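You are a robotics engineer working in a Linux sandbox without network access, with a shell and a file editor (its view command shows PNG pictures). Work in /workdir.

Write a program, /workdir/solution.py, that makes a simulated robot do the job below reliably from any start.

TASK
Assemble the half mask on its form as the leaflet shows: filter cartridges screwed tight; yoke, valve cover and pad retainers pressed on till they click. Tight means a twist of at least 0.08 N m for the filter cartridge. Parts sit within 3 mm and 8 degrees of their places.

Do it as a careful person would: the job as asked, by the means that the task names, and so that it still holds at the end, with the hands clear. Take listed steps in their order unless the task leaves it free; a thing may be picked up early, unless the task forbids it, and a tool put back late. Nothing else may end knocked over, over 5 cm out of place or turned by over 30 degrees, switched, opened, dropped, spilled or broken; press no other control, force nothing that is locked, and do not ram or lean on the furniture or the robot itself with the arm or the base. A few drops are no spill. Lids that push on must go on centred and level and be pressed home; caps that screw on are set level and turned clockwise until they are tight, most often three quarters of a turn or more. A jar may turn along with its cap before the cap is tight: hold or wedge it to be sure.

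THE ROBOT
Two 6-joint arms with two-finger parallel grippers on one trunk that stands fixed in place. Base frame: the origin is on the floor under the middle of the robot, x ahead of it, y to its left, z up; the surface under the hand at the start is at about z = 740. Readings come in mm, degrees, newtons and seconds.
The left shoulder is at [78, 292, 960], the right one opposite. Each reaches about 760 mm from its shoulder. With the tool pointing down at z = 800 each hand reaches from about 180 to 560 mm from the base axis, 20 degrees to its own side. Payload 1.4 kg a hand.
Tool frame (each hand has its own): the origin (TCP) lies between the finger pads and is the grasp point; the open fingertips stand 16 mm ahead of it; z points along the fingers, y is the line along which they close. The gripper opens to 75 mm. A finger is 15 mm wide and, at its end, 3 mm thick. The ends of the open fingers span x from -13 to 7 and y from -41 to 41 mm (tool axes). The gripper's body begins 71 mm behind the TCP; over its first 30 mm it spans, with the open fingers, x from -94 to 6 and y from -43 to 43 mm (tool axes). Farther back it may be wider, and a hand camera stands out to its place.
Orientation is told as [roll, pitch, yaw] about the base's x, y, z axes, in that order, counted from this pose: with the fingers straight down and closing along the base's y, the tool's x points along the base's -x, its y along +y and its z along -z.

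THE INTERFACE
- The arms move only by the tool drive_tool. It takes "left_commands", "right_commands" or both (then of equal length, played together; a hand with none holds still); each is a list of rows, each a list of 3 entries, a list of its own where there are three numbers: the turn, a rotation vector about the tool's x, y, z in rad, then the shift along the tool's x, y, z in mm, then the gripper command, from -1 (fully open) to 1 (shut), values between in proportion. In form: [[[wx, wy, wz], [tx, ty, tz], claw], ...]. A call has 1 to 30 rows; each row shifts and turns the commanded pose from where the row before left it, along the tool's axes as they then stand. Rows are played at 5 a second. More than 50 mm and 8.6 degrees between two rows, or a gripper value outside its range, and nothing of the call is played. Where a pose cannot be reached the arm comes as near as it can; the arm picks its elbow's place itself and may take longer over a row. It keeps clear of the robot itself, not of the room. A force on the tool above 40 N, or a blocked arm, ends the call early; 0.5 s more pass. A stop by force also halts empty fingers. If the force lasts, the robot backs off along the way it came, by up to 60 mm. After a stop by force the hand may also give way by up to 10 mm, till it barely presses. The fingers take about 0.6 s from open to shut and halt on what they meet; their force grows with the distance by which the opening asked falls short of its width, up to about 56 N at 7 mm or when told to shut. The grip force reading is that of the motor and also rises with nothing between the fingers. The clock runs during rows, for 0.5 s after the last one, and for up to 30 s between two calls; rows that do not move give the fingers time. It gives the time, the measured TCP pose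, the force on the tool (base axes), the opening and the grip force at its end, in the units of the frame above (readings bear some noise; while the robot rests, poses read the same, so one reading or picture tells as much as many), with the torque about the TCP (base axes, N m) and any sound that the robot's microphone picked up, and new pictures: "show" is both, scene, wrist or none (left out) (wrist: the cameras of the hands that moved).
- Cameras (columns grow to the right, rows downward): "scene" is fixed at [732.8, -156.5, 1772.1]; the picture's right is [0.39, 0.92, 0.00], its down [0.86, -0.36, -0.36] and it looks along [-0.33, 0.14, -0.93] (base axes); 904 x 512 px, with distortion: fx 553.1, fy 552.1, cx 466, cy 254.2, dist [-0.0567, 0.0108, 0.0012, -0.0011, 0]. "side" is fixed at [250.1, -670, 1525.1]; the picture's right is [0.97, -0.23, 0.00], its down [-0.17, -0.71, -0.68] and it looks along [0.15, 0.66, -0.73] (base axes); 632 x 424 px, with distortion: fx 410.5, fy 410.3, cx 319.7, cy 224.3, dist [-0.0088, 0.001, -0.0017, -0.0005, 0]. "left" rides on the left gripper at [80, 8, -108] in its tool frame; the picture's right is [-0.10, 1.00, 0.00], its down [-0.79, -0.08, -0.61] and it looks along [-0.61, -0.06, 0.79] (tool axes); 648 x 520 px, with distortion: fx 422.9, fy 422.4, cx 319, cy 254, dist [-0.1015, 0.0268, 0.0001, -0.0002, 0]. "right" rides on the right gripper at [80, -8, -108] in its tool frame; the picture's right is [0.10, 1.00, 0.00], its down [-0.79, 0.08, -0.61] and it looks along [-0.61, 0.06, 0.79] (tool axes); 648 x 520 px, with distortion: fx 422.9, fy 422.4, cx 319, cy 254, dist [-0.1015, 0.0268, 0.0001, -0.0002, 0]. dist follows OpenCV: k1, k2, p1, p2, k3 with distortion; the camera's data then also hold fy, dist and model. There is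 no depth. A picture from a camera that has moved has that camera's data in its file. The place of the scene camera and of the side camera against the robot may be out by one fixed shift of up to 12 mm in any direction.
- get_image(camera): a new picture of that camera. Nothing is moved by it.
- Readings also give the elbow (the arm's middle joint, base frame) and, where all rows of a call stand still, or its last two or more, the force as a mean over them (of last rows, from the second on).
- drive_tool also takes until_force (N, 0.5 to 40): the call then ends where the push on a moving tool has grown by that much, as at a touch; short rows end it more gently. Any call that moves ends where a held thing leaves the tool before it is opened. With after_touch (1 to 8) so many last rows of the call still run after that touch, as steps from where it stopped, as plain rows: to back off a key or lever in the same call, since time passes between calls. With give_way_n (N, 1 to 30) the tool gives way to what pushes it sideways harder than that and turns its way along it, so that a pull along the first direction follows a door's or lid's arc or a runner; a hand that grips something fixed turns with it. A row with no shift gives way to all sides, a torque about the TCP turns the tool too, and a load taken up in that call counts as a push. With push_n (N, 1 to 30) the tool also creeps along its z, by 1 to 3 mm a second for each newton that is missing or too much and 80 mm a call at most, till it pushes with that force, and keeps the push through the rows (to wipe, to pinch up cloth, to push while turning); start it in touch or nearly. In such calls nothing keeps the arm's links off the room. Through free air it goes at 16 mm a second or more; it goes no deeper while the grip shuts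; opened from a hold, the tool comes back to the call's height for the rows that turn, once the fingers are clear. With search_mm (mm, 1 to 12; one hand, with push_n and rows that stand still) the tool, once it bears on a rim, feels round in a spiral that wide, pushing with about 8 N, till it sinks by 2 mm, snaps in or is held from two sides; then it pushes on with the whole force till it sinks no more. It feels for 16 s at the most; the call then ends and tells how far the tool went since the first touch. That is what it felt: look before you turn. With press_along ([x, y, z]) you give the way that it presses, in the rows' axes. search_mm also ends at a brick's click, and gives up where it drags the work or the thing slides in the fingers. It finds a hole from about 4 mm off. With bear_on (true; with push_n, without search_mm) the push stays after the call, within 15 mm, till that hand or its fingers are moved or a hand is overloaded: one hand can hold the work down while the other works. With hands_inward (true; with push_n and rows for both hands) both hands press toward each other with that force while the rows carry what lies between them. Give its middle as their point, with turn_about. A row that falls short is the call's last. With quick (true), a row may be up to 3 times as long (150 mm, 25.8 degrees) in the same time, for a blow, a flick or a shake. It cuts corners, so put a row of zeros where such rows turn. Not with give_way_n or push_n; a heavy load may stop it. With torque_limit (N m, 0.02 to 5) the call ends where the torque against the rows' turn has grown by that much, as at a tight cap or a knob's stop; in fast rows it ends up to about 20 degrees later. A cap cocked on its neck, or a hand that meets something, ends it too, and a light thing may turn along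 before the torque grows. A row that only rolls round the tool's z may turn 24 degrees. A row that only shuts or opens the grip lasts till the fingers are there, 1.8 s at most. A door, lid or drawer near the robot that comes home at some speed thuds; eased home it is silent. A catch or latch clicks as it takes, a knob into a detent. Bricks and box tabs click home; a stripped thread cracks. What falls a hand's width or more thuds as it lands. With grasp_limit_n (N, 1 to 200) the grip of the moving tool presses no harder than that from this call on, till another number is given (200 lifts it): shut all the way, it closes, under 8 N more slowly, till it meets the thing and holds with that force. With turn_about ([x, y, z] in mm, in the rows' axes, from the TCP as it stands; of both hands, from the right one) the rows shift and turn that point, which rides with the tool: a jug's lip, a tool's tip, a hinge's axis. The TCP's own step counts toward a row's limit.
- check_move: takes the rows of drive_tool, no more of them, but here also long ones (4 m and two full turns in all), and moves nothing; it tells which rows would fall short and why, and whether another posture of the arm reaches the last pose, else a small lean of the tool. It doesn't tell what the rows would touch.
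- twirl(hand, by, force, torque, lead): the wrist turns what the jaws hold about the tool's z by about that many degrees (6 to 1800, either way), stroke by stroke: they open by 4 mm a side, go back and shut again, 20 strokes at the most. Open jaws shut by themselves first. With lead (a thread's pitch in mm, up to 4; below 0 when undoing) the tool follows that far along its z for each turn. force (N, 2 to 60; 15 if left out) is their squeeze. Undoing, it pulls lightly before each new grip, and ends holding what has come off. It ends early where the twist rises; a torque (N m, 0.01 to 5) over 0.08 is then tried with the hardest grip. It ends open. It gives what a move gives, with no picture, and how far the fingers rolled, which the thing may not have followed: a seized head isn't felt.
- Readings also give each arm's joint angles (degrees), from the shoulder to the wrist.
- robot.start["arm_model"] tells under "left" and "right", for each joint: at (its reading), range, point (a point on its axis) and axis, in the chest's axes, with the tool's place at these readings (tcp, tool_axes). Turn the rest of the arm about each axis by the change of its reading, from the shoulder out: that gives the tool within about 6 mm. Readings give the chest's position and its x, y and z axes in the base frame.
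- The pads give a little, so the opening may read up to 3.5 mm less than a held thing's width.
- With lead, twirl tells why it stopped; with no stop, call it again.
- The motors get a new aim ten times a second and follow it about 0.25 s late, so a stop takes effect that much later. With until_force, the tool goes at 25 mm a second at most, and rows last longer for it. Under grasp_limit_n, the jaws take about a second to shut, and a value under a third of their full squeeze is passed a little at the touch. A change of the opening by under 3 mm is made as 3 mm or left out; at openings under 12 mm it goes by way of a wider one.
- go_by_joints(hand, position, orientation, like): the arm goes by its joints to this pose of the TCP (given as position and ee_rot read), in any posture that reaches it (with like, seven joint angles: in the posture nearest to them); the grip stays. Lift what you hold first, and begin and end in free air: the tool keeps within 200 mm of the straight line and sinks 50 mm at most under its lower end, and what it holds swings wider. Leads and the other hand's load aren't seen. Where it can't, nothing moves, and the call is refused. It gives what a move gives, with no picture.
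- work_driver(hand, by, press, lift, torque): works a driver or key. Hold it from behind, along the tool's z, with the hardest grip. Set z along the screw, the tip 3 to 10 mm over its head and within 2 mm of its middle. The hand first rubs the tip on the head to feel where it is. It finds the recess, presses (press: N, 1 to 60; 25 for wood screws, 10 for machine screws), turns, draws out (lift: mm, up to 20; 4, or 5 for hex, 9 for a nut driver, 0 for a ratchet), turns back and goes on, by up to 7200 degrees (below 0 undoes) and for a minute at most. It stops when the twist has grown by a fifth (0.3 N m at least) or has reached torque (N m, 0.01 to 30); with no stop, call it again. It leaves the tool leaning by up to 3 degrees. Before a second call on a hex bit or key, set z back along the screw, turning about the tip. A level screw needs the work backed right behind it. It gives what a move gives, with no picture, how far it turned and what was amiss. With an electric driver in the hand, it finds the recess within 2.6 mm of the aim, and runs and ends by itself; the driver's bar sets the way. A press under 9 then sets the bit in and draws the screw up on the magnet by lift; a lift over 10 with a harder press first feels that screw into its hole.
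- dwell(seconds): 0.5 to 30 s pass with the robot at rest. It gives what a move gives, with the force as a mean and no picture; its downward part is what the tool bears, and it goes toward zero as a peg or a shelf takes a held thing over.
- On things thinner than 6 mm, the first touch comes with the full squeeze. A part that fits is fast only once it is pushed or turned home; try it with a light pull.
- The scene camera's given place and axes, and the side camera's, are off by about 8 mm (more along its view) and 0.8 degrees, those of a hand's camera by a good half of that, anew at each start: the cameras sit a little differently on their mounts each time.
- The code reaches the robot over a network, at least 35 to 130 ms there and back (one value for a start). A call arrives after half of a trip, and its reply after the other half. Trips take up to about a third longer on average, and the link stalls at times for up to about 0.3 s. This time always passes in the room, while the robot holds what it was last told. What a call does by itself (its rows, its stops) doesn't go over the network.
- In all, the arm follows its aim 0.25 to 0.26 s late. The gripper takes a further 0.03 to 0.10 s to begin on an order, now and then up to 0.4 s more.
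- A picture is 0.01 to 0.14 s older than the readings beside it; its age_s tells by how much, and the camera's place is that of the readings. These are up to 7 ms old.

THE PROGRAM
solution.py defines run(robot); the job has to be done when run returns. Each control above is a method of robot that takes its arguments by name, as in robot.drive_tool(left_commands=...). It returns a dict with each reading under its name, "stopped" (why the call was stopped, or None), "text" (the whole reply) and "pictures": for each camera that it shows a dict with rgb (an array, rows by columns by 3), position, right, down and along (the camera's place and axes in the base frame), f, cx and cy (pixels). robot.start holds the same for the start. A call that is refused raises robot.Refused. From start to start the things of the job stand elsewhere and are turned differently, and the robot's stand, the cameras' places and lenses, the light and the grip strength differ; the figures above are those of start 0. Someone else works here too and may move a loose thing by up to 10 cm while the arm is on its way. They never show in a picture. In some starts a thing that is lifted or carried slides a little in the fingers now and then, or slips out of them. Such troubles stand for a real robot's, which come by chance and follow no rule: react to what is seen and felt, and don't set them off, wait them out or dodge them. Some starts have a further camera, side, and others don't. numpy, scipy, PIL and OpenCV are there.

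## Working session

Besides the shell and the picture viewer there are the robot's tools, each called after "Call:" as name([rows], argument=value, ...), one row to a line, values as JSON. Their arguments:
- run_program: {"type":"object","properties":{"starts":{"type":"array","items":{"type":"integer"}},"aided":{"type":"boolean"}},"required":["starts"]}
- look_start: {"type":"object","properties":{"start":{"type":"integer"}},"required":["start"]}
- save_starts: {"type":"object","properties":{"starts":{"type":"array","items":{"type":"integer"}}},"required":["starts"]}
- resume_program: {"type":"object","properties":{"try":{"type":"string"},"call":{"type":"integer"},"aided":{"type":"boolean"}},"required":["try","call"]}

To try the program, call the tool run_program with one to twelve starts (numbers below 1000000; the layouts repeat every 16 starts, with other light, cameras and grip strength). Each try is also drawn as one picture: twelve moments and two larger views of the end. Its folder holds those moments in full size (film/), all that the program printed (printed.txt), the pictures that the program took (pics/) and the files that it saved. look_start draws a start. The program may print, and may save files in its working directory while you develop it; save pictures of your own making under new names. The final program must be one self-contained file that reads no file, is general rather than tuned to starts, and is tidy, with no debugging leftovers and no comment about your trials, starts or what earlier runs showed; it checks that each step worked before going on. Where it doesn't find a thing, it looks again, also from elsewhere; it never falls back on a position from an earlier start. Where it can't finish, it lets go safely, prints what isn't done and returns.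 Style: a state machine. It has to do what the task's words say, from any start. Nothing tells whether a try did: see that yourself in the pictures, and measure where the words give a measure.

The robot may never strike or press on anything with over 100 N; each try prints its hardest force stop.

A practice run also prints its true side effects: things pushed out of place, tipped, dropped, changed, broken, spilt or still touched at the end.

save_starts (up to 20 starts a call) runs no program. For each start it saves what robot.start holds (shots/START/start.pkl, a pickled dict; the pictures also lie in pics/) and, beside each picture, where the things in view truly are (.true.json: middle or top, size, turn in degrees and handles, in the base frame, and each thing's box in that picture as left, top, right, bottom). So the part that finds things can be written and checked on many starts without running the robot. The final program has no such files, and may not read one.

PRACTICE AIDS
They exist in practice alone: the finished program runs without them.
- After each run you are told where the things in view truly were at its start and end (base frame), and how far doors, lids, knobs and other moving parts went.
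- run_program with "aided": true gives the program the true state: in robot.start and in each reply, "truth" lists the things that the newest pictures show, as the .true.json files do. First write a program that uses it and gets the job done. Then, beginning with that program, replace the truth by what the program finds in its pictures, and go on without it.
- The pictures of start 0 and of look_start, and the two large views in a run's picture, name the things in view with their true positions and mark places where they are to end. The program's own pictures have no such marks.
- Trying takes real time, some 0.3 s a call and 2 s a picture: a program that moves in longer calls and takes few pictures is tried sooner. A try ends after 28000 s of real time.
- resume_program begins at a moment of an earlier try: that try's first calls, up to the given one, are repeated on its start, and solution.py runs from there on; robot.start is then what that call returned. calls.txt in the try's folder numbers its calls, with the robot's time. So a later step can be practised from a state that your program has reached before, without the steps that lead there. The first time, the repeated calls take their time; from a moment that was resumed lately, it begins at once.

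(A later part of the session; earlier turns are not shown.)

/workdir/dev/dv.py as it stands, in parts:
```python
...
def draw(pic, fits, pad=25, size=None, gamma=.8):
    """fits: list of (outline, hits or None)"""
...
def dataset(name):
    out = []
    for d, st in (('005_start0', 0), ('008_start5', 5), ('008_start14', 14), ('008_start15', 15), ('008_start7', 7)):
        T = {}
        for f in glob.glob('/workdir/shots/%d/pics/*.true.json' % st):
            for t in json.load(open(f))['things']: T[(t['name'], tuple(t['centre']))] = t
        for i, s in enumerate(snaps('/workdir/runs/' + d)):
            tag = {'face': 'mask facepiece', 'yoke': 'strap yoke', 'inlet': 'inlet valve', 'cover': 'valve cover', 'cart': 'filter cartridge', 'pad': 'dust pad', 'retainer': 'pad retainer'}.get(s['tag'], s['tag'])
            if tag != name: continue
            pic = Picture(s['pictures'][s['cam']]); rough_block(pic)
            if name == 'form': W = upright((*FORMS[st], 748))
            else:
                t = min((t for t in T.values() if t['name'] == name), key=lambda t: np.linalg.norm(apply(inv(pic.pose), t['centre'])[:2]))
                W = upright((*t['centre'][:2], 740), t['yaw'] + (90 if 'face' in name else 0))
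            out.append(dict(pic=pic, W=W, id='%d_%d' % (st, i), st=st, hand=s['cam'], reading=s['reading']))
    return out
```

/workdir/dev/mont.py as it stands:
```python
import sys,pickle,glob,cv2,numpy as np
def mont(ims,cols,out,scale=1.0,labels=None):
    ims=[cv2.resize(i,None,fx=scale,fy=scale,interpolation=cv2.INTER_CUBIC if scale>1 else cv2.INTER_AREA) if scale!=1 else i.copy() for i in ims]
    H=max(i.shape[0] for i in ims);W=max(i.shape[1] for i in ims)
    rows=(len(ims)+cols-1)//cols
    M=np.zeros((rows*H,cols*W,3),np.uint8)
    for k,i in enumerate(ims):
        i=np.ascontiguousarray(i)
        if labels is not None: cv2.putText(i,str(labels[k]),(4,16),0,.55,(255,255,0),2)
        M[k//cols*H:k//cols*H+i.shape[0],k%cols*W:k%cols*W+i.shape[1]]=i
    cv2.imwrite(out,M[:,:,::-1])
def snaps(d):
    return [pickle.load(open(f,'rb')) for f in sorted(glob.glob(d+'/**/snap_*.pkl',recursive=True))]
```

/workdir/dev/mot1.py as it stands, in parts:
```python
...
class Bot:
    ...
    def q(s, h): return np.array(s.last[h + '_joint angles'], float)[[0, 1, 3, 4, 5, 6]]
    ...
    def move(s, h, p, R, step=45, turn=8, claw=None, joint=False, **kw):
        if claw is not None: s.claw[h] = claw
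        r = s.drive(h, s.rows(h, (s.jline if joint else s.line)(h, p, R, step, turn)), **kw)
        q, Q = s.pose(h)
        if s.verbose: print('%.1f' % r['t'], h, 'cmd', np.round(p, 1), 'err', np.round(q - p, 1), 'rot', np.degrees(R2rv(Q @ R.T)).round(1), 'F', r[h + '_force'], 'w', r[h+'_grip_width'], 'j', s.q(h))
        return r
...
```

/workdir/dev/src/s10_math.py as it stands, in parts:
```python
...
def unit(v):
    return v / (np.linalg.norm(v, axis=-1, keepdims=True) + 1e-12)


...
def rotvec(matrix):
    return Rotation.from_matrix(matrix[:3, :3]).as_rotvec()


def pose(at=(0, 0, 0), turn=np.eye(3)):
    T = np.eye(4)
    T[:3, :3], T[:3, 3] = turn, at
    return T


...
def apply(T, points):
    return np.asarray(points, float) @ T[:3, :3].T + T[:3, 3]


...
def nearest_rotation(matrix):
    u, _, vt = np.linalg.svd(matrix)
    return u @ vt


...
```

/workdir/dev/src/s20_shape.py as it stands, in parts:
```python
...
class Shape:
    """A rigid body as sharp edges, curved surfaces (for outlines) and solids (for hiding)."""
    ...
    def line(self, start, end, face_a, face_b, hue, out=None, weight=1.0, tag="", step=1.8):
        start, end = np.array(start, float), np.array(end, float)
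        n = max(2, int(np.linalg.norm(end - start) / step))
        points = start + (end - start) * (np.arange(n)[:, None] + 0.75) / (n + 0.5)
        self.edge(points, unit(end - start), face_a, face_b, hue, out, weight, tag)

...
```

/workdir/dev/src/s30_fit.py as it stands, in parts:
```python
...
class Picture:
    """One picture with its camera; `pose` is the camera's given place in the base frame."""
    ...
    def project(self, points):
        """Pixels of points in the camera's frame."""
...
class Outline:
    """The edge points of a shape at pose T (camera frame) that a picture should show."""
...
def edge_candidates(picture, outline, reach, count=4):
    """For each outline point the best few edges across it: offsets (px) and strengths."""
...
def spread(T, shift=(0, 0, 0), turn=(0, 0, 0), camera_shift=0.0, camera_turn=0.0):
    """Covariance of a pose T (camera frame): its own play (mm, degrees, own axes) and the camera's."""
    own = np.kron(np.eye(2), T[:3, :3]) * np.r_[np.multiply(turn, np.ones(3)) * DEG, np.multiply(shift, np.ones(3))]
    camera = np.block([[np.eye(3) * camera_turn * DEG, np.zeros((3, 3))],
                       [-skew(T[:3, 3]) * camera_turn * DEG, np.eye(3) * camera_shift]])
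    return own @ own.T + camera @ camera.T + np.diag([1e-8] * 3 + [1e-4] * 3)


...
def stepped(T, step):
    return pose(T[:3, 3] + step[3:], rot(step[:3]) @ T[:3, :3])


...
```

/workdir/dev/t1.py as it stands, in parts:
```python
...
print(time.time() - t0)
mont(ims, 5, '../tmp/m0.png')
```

View /workdir/tmp/m0.png

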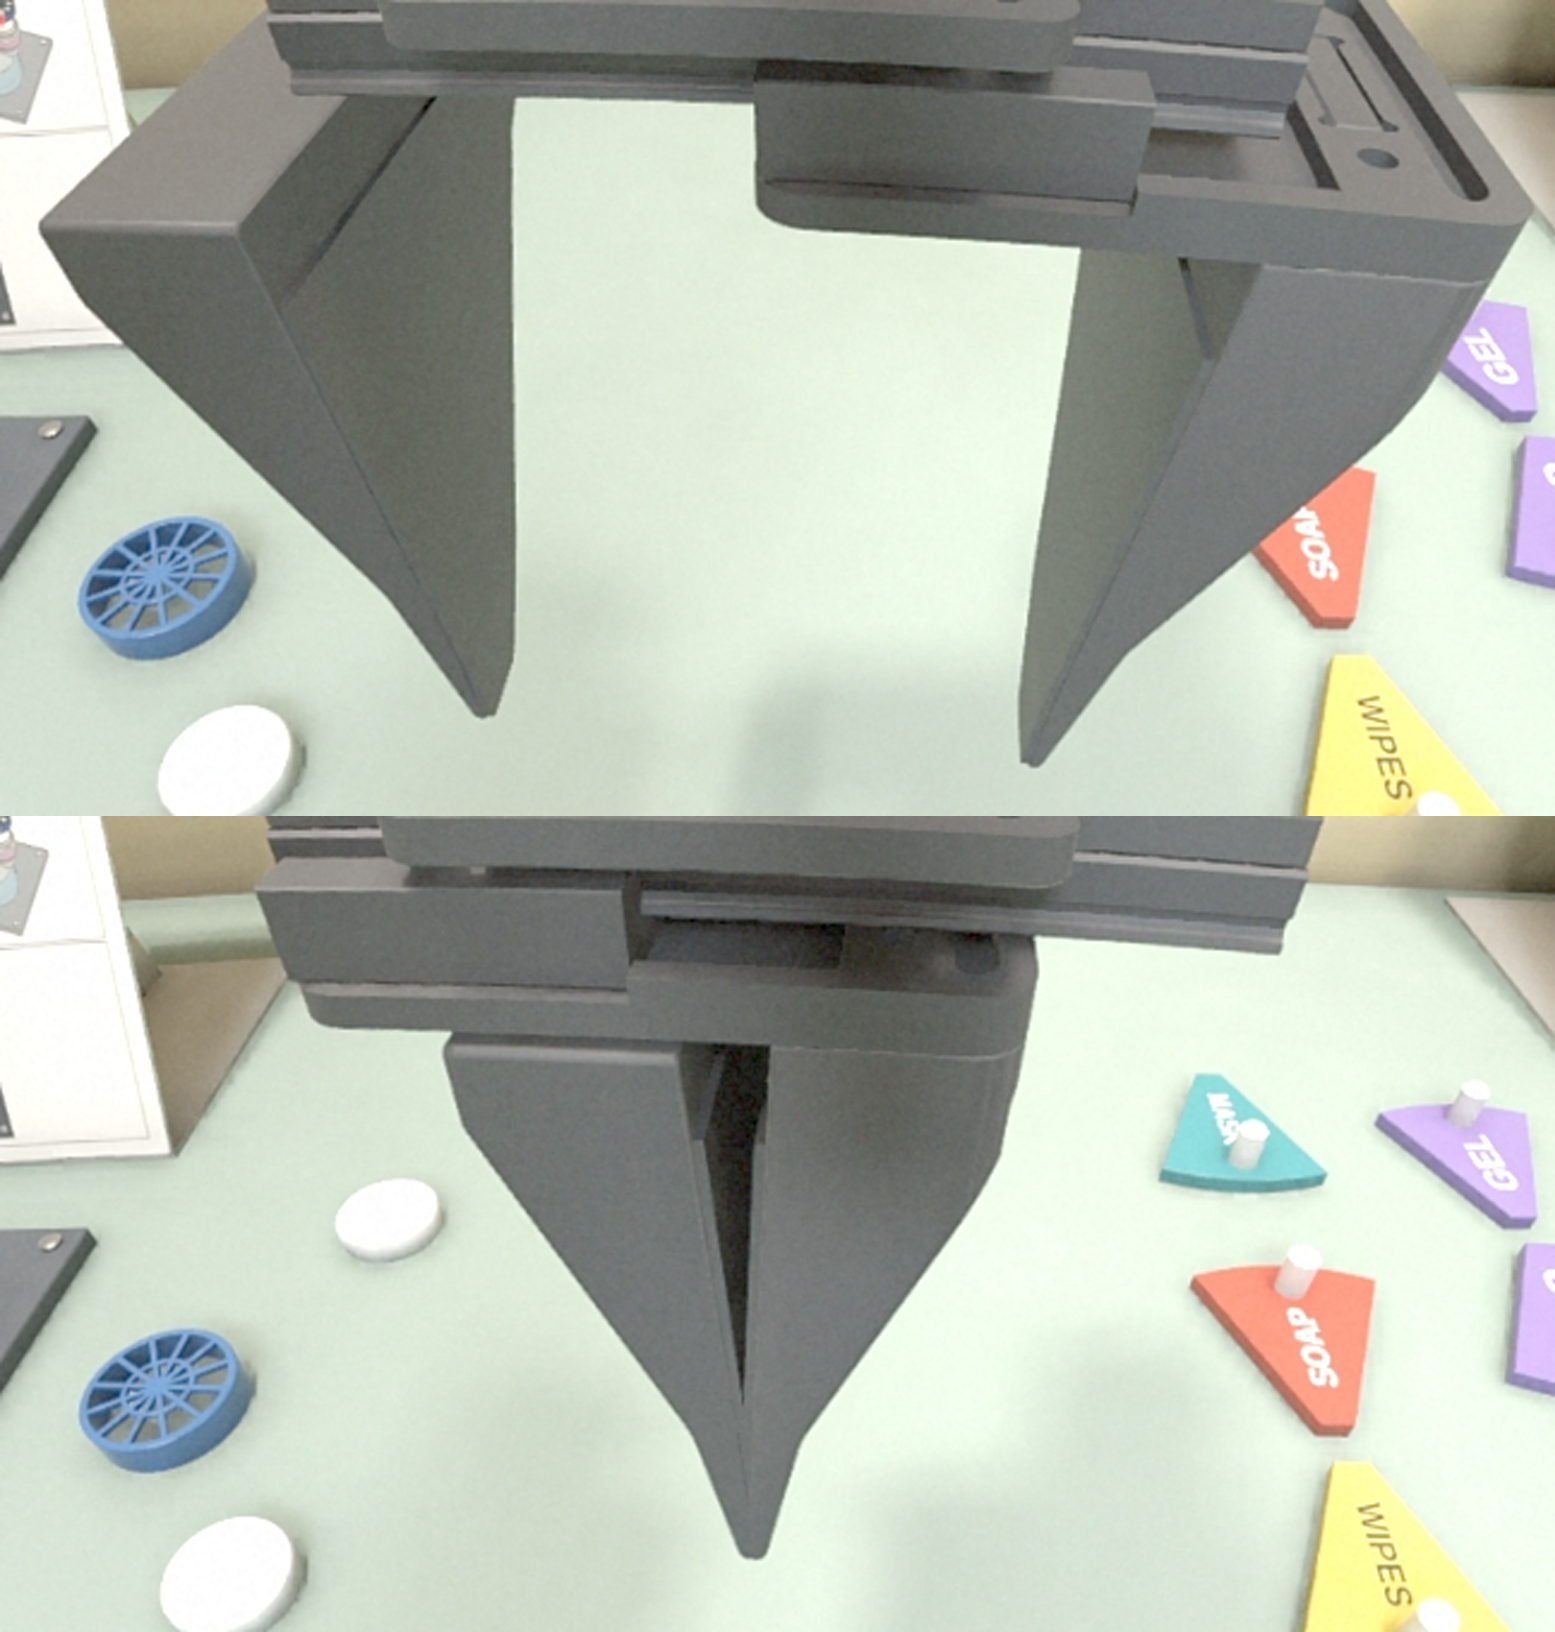

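```bash
cd /workdir/dev; cat > t4.py <<'EOF'
from dv import *
from scipy.optimize import least_squares
def readT(r,h): return pose(r[h+'_position'],Rotation.from_euler('xyz',r[h+'_ee_rot'],degrees=True).as_matrix()@DOWN)
S=snaps('/workdir/runs/006_start0')
pic=Picture(S[18]['pictures']['right']); M=inv(readT(S[18]['reading'],'right'))@pic.pose
def px(u,v): return np.array([647-((u+.5)/2.4-.5),519-((v+.5)/2.4-.5)])
def tri(obs):
    f=lambda q: np.concatenate([pic.project(apply(inv(M),[q[0],s*(w/2+q[1]),q[2]]))-px(*uv) for s,w,uv in obs])
    r=least_squares(f,[0,0,0.]); return r.x.round(1),np.abs(r.fun).max().round(1)
print('tip',tri([(1,74.9,(482,716)),(1,0,(742,741))]),tri([(-1,74.9,(1040,764)),(-1,0,(765,740))]))
print('k1',tri([(1,74.9,(392,600)),(1,0,(693,620))]),tri([(-1,74.9,(1125,657)),(-1,0,(802,621))]))
print('k2',tri([(1,74.9,(87,303)),(1,0,(464,314))]),tri([(-1,74.9,(1428,388)),(-1,0,(1000,340))]))
print('top',tri([(1,74.9,(42,228)),(1,0,(444,233))]))
print('topin',tri([(1,74.9,(237,234)),(1,0,(677,238))]))
print('padtop',tri([(1,74.9,(280,305)),(1,0,(700,324))]))
print('carrier',tri([(-1,74.9,(757,205)),(-1,0,(310,200))]),tri([(-1,74.9,(1528,213)),(-1,0,(1038,155))]))
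print('far',tri([(1,74.9,(513,660)),(-1,74.9,(1020,705))]))
EOF
python t4.py
```

```text
tip (array([ 5.5,  5.8, 12.8]), np.float64(0.5)) (array([ 6.6, -2.5, 10.7]), np.float64(0.3))
k1 (array([  5.9,  10.7, -13.6]), np.float64(0.6)) (array([  6.7,   2.3, -15.1]), np.float64(2.3))
k2 (array([  6.3,  28.1, -55.5]), np.float64(0.1)) (array([  5.5,  18.9, -54.7]), np.float64(2.7))
top (array([  6.7,  27.7, -63.7]), np.float64(0.4))
topin (array([  7.8,   8. , -64.3]), np.float64(1.9))
padtop (array([  8.6,   6.5, -57.4]), np.float64(0.4))
carrier (array([  5.2, -39.4, -66. ]), np.float64(1.8)) (array([  4.7,  19.3, -70.8]), np.float64(3.3))
far (array([ 24.4, -13. , -28.6]), np.float64(0.9))
```

```bash
cd /workdir/dev; cat > t4.py <<'EOF'
from dv import *
from scipy.optimize import least_squares
from scipy.sparse import lil_matrix
def readT(r,h): return pose(r[h+'_position'],Rotation.from_euler('xyz',r[h+'_ee_rot'],degrees=True).as_matrix()@DOWN)
def mount(h):
    s=1 if h=='left' else -1
    return pose((79.8,7.9*s,-107.4),nearest_rotation(np.array([[-.1*s,1,0],[-.787,-.079*s,-.612],[-.609,-.061*s,.791]]).T))
D=[]
for st in range(16):
    r=pickle.load(open('/workdir/shots/%d/start.pkl'%st,'rb'))
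    for h in ('left','right'): D.append(dict(key=(st,h),h=h,w=r[h+'_grip_width'],pic=Picture(r['pictures'][h])))
for s in snaps('/workdir/runs/006_start0'):
    h=s['cam']
    if s['tag']=='claw' and s['reading'][h+'_grip_width']>5: D.append(dict(key=(0,h),h=h,w=s['reading'][h+'_grip_width'],pic=Picture(s['pictures'][h])))
for d,st in (('008_start5',5),('008_start14',14),('008_start15',15),('008_start7',7)):
    for s in snaps('/workdir/runs/'+d)[::5]:
        h=s['cam']; D.append(dict(key=(st,h),h=h,w=s['reading'][h+'_grip_width'],pic=Picture(s['pictures'][h])))
F=dict(t0=1.8,t1=6.5,z1=-10.,t2=23.7,z2=-51.,xf=-4.,tf=0.,xb=-40.,tb=3.,zc=-66.,xc=7.,x2=7.,tn=0.)
names=list(F); 
def lines(F,h,w):
    g=type('g',(),F); out=[]; m=1 if h=='left' else -1
    for s in (1,-1):
        V=lambda x,t,z: np.array([x,s*(w/2+t),z])
        out+=[(V(7,g.t0,16),V(7,g.t1,g.z1),s*Y,'o1'),(V(7,g.t1,g.z1),V(g.x2,g.t2,g.z2),s*Y,'o2')]
        if w>30: out+=[(V(7,g.tn,16),V(g.xf,g.tf,16),-s*Y,'tip'),(V(g.xf,g.tf,16),V(g.xb,g.tb,-50),-s*Y,'far')]
        out+=[(V(7,g.t0,16),V(7,g.tn,16),Z,'end')]
    if w>30: out+=[(np.array([g.xc,m*(w/2-30),g.zc]),np.array([g.xc,m*(w/2-7),g.zc]),Z,'car')]
    return out
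def shape(F,h,w):
    s=Shape()
    for a,b,o,tag in lines(F,h,w):
        if tag=='o2': b=a+(b-a)*.8
        if tag=='far': b=a+(b-a)*.8
        s.line(a,b,X,X,'dark',out=o,tag=tag,step=1.2 if tag!='end' else 2)
    return s
keys=sorted({d['key'] for d in D}); poses={}
for d in D:
    G=inv(mount(d['h'])); d['C']=spread(G,0,0,4,.6)
    if d['key'] not in poses: poses[d['key']]=Fit(d['pic'],shape(F,d['h'],d['w']),G,d['C'],search=50,reaches=(20,12,7)).T
for reach,width in ((14,4),(8,2),(5,1.),(3,.6),(3,.5)):
    obs=[]
    for d in D:
        o=Outline(d['pic'],shape(F,d['h'],d['w']),poses[d['key']]); off,st=edge_candidates(d['pic'],o,reach)
        good=st[:,0]>.3; tgt=o.pixels+o.across*off[:,:1]; rays=d['pic'].rays(tgt)
        L=lines(F,d['h'],d['w'])
        idx=np.argmin([np.linalg.norm(np.cross(o.points-a,unit(b-a)),axis=1)+100*(o.tags!=t) for a,b,_,t in L],0)
        obs.append((d,rays[good],idx[good]))
    def res(x,tags=False):
        Fx=dict(zip(names,x)); out=[]; tg=[]
        Ts={k:stepped(poses[k],x[len(names)+6*i:len(names)+6*i+6]) for i,k in enumerate(keys)}
        for d,rays,idx in obs:
            L=lines(Fx,d['h'],d['w']); T=Ts[d['key']]
            n=np.cross(apply(T,[l[0] for l in L]),apply(T,[l[1] for l in L])); n/=np.hypot(n[:,0],n[:,1])[:,None]
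            out.append((n[idx]*rays).sum(1)*422/width/3); tg+=[L[i][3] for i in idx]
        if tags: return np.concatenate(out)*width*3,np.array(tg),Ts
        for k in keys:
            E=inv(mount(k[1]))@inv(Ts[k]); out.append(np.r_[rotvec(E)/DEG/.6,E[:3,3]/4]*.3)
        return np.concatenate(out)
    x0=np.r_[[F[n] for n in names],np.zeros(6*len(keys))]
    sp=lil_matrix((len(res(x0)),len(x0))); a=0
    for d,rays,idx in obs:
        i=keys.index(d['key']); sp[a:a+len(idx),:len(names)]=1; sp[a:a+len(idx),len(names)+6*i:len(names)+6*i+6]=1; a+=len(idx)
    for i in range(len(keys)): sp[a+6*i:a+6*i+6,len(names)+6*i:len(names)+6*i+6]=1
    r=least_squares(res,x0,jac_sparsity=sp,loss='cauchy',f_scale=.33,x_scale='jac',max_nfev=25,diff_step=None,tr_options=dict(atol=1e-10,btol=1e-10))
    F=dict(zip(names,r.x)); e,tg,poses=res(r.x,True)
    print({k:round(float(v),2) for k,v in F.items()},{str(t):round(float(np.median(np.abs(e[tg==t]))),2) for t in set(tg)})
E=np.array([np.r_[rotvec(inv(mount(k[1]))@inv(poses[k]))/DEG,inv(poses[k])[:3,3]-mount(k[1])[:3,3]] for k in keys])
print(E[::2].mean(0),E[1::2].mean(0),E.std(0)); print(E[:8])
pickle.dump((F,poses),open('hand.pkl','wb'))
ims=[]
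for d in D[0:4]+D[34:36]+D[39:41]:
    o=Outline(d['pic'],shape(F,d['h'],d['w']),poses[d['key']]); ims.append(draw(d['pic'],[(o,None)],size=900,gamma=.6))
mont(ims[::2],2,'../tmp/m0.png')
EOF
time python t4.py
```

```text
{'t0': 2.28, 't1': 7.06, 'z1': -9.22, 't2': 26.38, 'z2': -41.39, 'xf': -2.61, 'tf': -1.08, 'xb': -63.13, 'tb': 2.44, 'zc': -69.77, 'xc': 17.98, 'x2': 1.7, 'tn': -0.0} {'far': 0.59, 'tip': 1.22, 'car': 0.94, 'o1': 0.73, 'end': 0.55, 'o2': 0.74}
{'t0': 2.34, 't1': 6.94, 'z1': -9.45, 't2': 26.85, 'z2': -37.78, 'xf': -4.99, 'tf': -0.76, 'xb': -62.52, 'tb': 2.32, 'zc': -70.55, 'xc': 20.68, 'x2': 0.21, 'tn': -0.46} {'far': 0.41, 'tip': 0.61, 'car': 0.58, 'o1': 0.54, 'end': 0.53, 'o2': 0.57}
{'t0': 2.41, 't1': 6.93, 'z1': -9.23, 't2': 26.88, 'z2': -37.48, 'xf': -5.99, 'tf': -0.56, 'xb': -62.42, 'tb': 2.39, 'zc': -70.61, 'xc': 21.01, 'x2': 0.09, 'tn': -0.52} {'far': 0.31, 'tip': 0.52, 'car': 0.35, 'o1': 0.44, 'end': 0.47, 'o2': 0.44}
{'t0': 2.48, 't1': 6.94, 'z1': -9.12, 't2': 26.87, 'z2': -37.75, 'xf': -6.43, 'tf': -0.47, 'xb': -62.19, 'tb': 2.41, 'zc': -70.63, 'xc': 21.11, 'x2': 0.25, 'tn': -0.53} {'far': 0.28, 'tip': 0.48, 'car': 0.28, 'o1': 0.35, 'end': 0.46, 'o2': 0.4}
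{'t0': 2.51, 't1': 6.96, 'z1': -9.1, 't2': 26.84, 'z2': -38.08, 'xf': -6.72, 'tf': -0.42, 'xb': -62.25, 'tb': 2.45, 'zc': -70.65, 'xc': 21.18, 'x2': 0.43, 'tn': -0.53} {'far': 0.28, 'tip': 0.48, 'car': 0.28, 'o1': 0.33, 'end': 0.5, 'o2': 0.39}
[-1.04 -0.83  0.04  2.08  1.17  4.08] [-0.81 -0.49 -0.12  1.18  0.27  3.88] [1.42 2.41 0.62 5.37 6.02 3.43]
[[-5.3  -1.33 -0.75 19.33  8.38 14.13]
 [ 0.69 -0.38 -0.09 -0.08 -3.43  1.84]
 [-1.7  -0.22 -0.56  7.61  5.86  1.32]
 [-1.57  0.22 -0.44  5.4  -2.46  1.05]
 [-1.43 -0.27 -0.19  7.58  0.58 -0.  ]
 [-2.75 -3.51 -0.86  4.4   5.18  6.  ]
 [-2.27 -0.51 -0.35  2.26 -3.4  -0.29]
 [-2.7  -2.65 -0.44  1.41  1.82  7.65]]
real	0m40.864s
user	0m55.523s
sys	0m0.787s
```

View /workdir/tmp/m0.png

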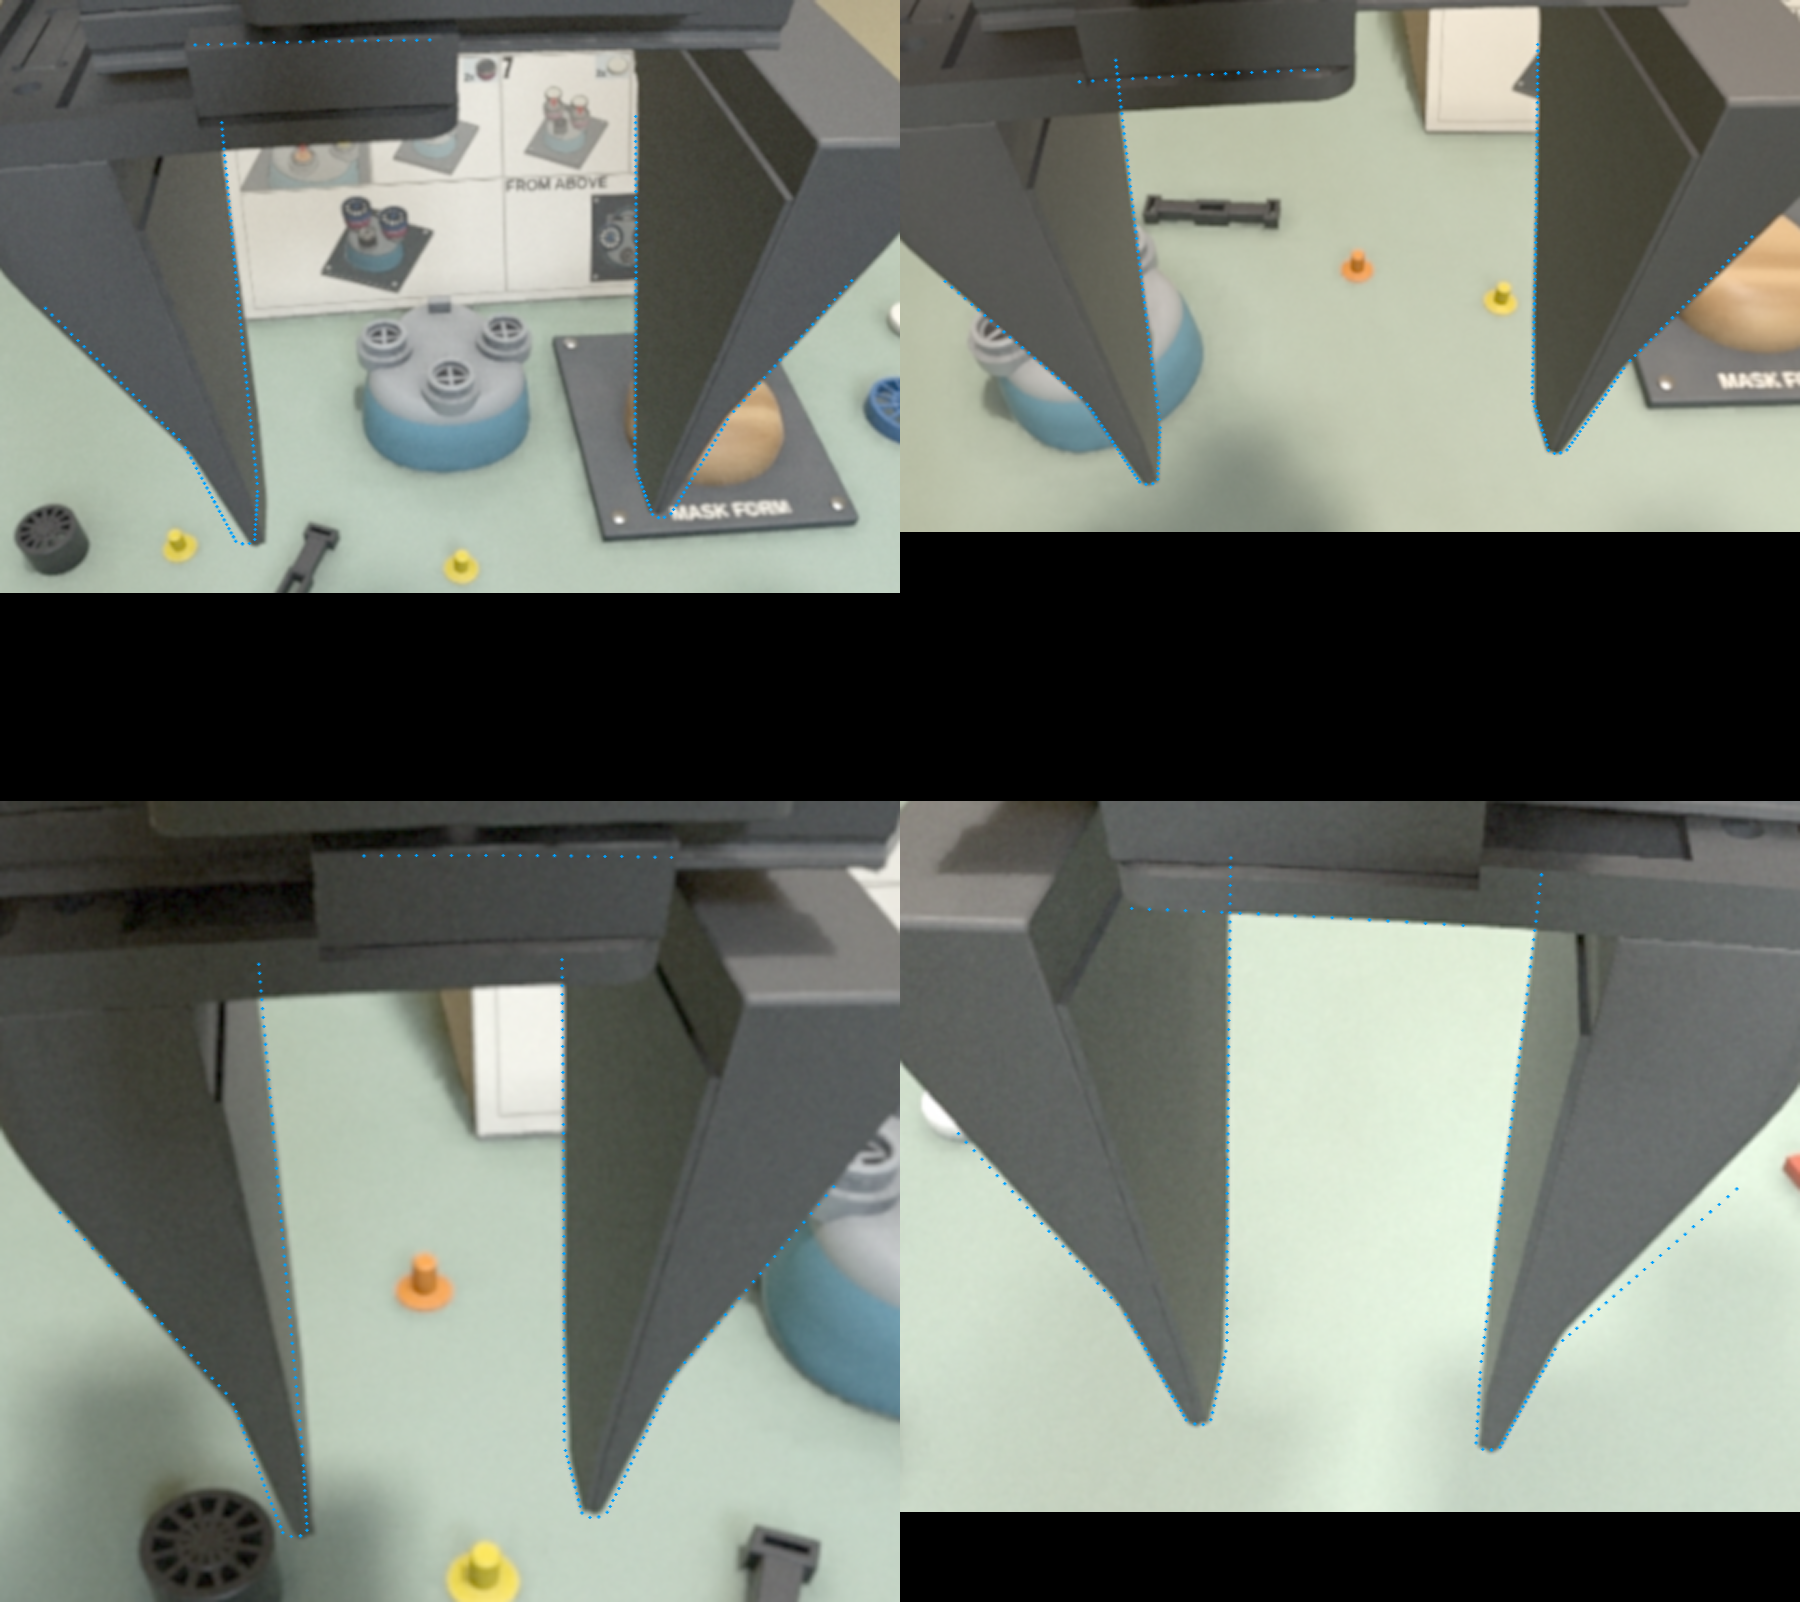

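```bash
cd /workdir/dev; sed -i 's/^F=dict(t0=1.8.*/F=dict(t0=2.0,t1=6.5,z1=-10.,t2=23.7,xf=-5.,tf=0.,xb=-55.,tb=3.,zc=-61.,xc=7.,x2=7.,tn=0.)/; s/V(g.x2,g.t2,g.z2)/V(g.x2,g.t2,-51)/; s/if tag==.far.: b=a+(b-a)\*.8/if tag=="far": b=a+(b-a)*.6/' t4.py
sed -i 's/        if w>30: out+=\[(V(7,g.tn,16),V(g.xf/        if w>30: out+=[(V(7,g.tn,16),V(g.xf/; s/    if w>30: out+=\[(np.array(\[g.xc,m\*(w\/2-30),g.zc\]),np.array(\[g.xc,m\*(w\/2-7),g.zc\])/    if w>50 and CAR: out+=[(np.array([g.xc,m*(w\/2-33),g.zc]),np.array([g.xc,m*(w\/2-20),g.zc])/; s/^names=list(F); /names=list(F); CAR=0/; s/^for reach,width in ((14,4),(8,2),(5,1.),(3,.6),(3,.5)):/for reach,width,CAR in ((8,2,0),(5,1.,0),(3,.6,0),(12,1,1),(3,.5,1),(3,.5,1)):/' t4.py
sed -i 's/        return np.concatenate(out)$/        out[-1]=out[-1]+0; return np.concatenate(out+[(x[:len(names)]-X0)*.02])/; s/^    x0=np.r_/    X0=np.array([F[n] for n in names]); x0=np.r_/; s/^    r=least_squares/    sp[-len(names):,:len(names)]=np.eye(len(names)); r=least_squares/' t4.py; time python t4.py
```

```text
{'t0': 2.64, 't1': 7.56, 'z1': -10.53, 't2': 23.89, 'xf': -4.11, 'tf': -0.39, 'xb': -64.29, 'tb': 2.31, 'zc': -61.0, 'xc': 7.0, 'x2': 7.25, 'tn': -0.01} {'tip': 0.28, 'far': 0.35, 'o1': 0.19, 'o2': 0.14, 'end': 0.28}
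{'t0': 2.66, 't1': 7.4, 'z1': -10.7, 't2': 23.98, 'xf': -5.49, 'tf': -0.23, 'xb': -63.08, 'tb': 2.37, 'zc': -61.0, 'xc': 7.0, 'x2': 7.21, 'tn': -0.15} {'tip': 0.12, 'far': 0.34, 'o1': 0.07, 'o2': 0.07, 'end': 0.38}
{'t0': 2.68, 't1': 7.4, 'z1': -10.69, 't2': 23.99, 'xf': -6.07, 'tf': -0.16, 'xb': -62.61, 'tb': 2.35, 'zc': -61.0, 'xc': 7.0, 'x2': 7.19, 'tn': -0.19} {'tip': 0.11, 'far': 0.3, 'o1': 0.07, 'o2': 0.06, 'end': 0.41}
{'t0': 2.67, 't1': 7.38, 'z1': -10.68, 't2': 24.06, 'xf': -6.08, 'tf': -0.15, 'xb': -62.42, 'tb': 2.24, 'zc': -61.98, 'xc': 6.35, 'x2': 7.1, 'tn': -0.22} {'tip': 0.15, 'far': 0.32, 'o1': 0.08, 'o2': 0.08, 'car': 0.17, 'end': 0.44}
{'t0': 2.69, 't1': 7.39, 'z1': -10.65, 't2': 24.07, 'xf': -6.28, 'tf': -0.15, 'xb': -62.18, 'tb': 2.27, 'zc': -62.04, 'xc': 6.43, 'x2': 7.09, 'tn': -0.22} {'tip': 0.13, 'far': 0.29, 'o1': 0.07, 'o2': 0.07, 'car': 0.13, 'end': 0.42}
{'t0': 2.69, 't1': 7.39, 'z1': -10.66, 't2': 24.08, 'xf': -6.36, 'tf': -0.14, 'xb': -62.15, 'tb': 2.26, 'zc': -62.08, 'xc': 6.49, 'x2': 7.08, 'tn': -0.22} {'tip': 0.14, 'far': 0.3, 'o1': 0.07, 'o2': 0.07, 'car': 0.13, 'end': 0.44}
[ 0.01  0.04 -0.11  1.55 -1.1   0.15] [ 0.05  0.04  0.07  0.76 -0.63 -0.17] [0.26 0.22 0.29 4.05 3.06 4.93]
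[[  0.18  -0.2   -0.19  13.2    5.58  -0.24]
 [  0.51   0.1   -0.02   0.41  -4.71   1.59]
 [  0.45   0.27  -0.68   4.73   4.2   -4.09]
 [  0.11   0.16  -0.45   2.98  -2.02  -3.05]
 [  0.19  -0.07  -0.17   5.35  -0.2   -4.16]
 [  0.06  -0.12   0.05   3.99  -1.02 -10.36]
 [ -0.02  -0.37  -0.31  -1.25  -4.2   -5.42]
 [  0.28   0.24   0.48   0.89  -3.03  -8.34]]
real	0m38.639s
user	0m55.461s
sys	0m0.699s
```

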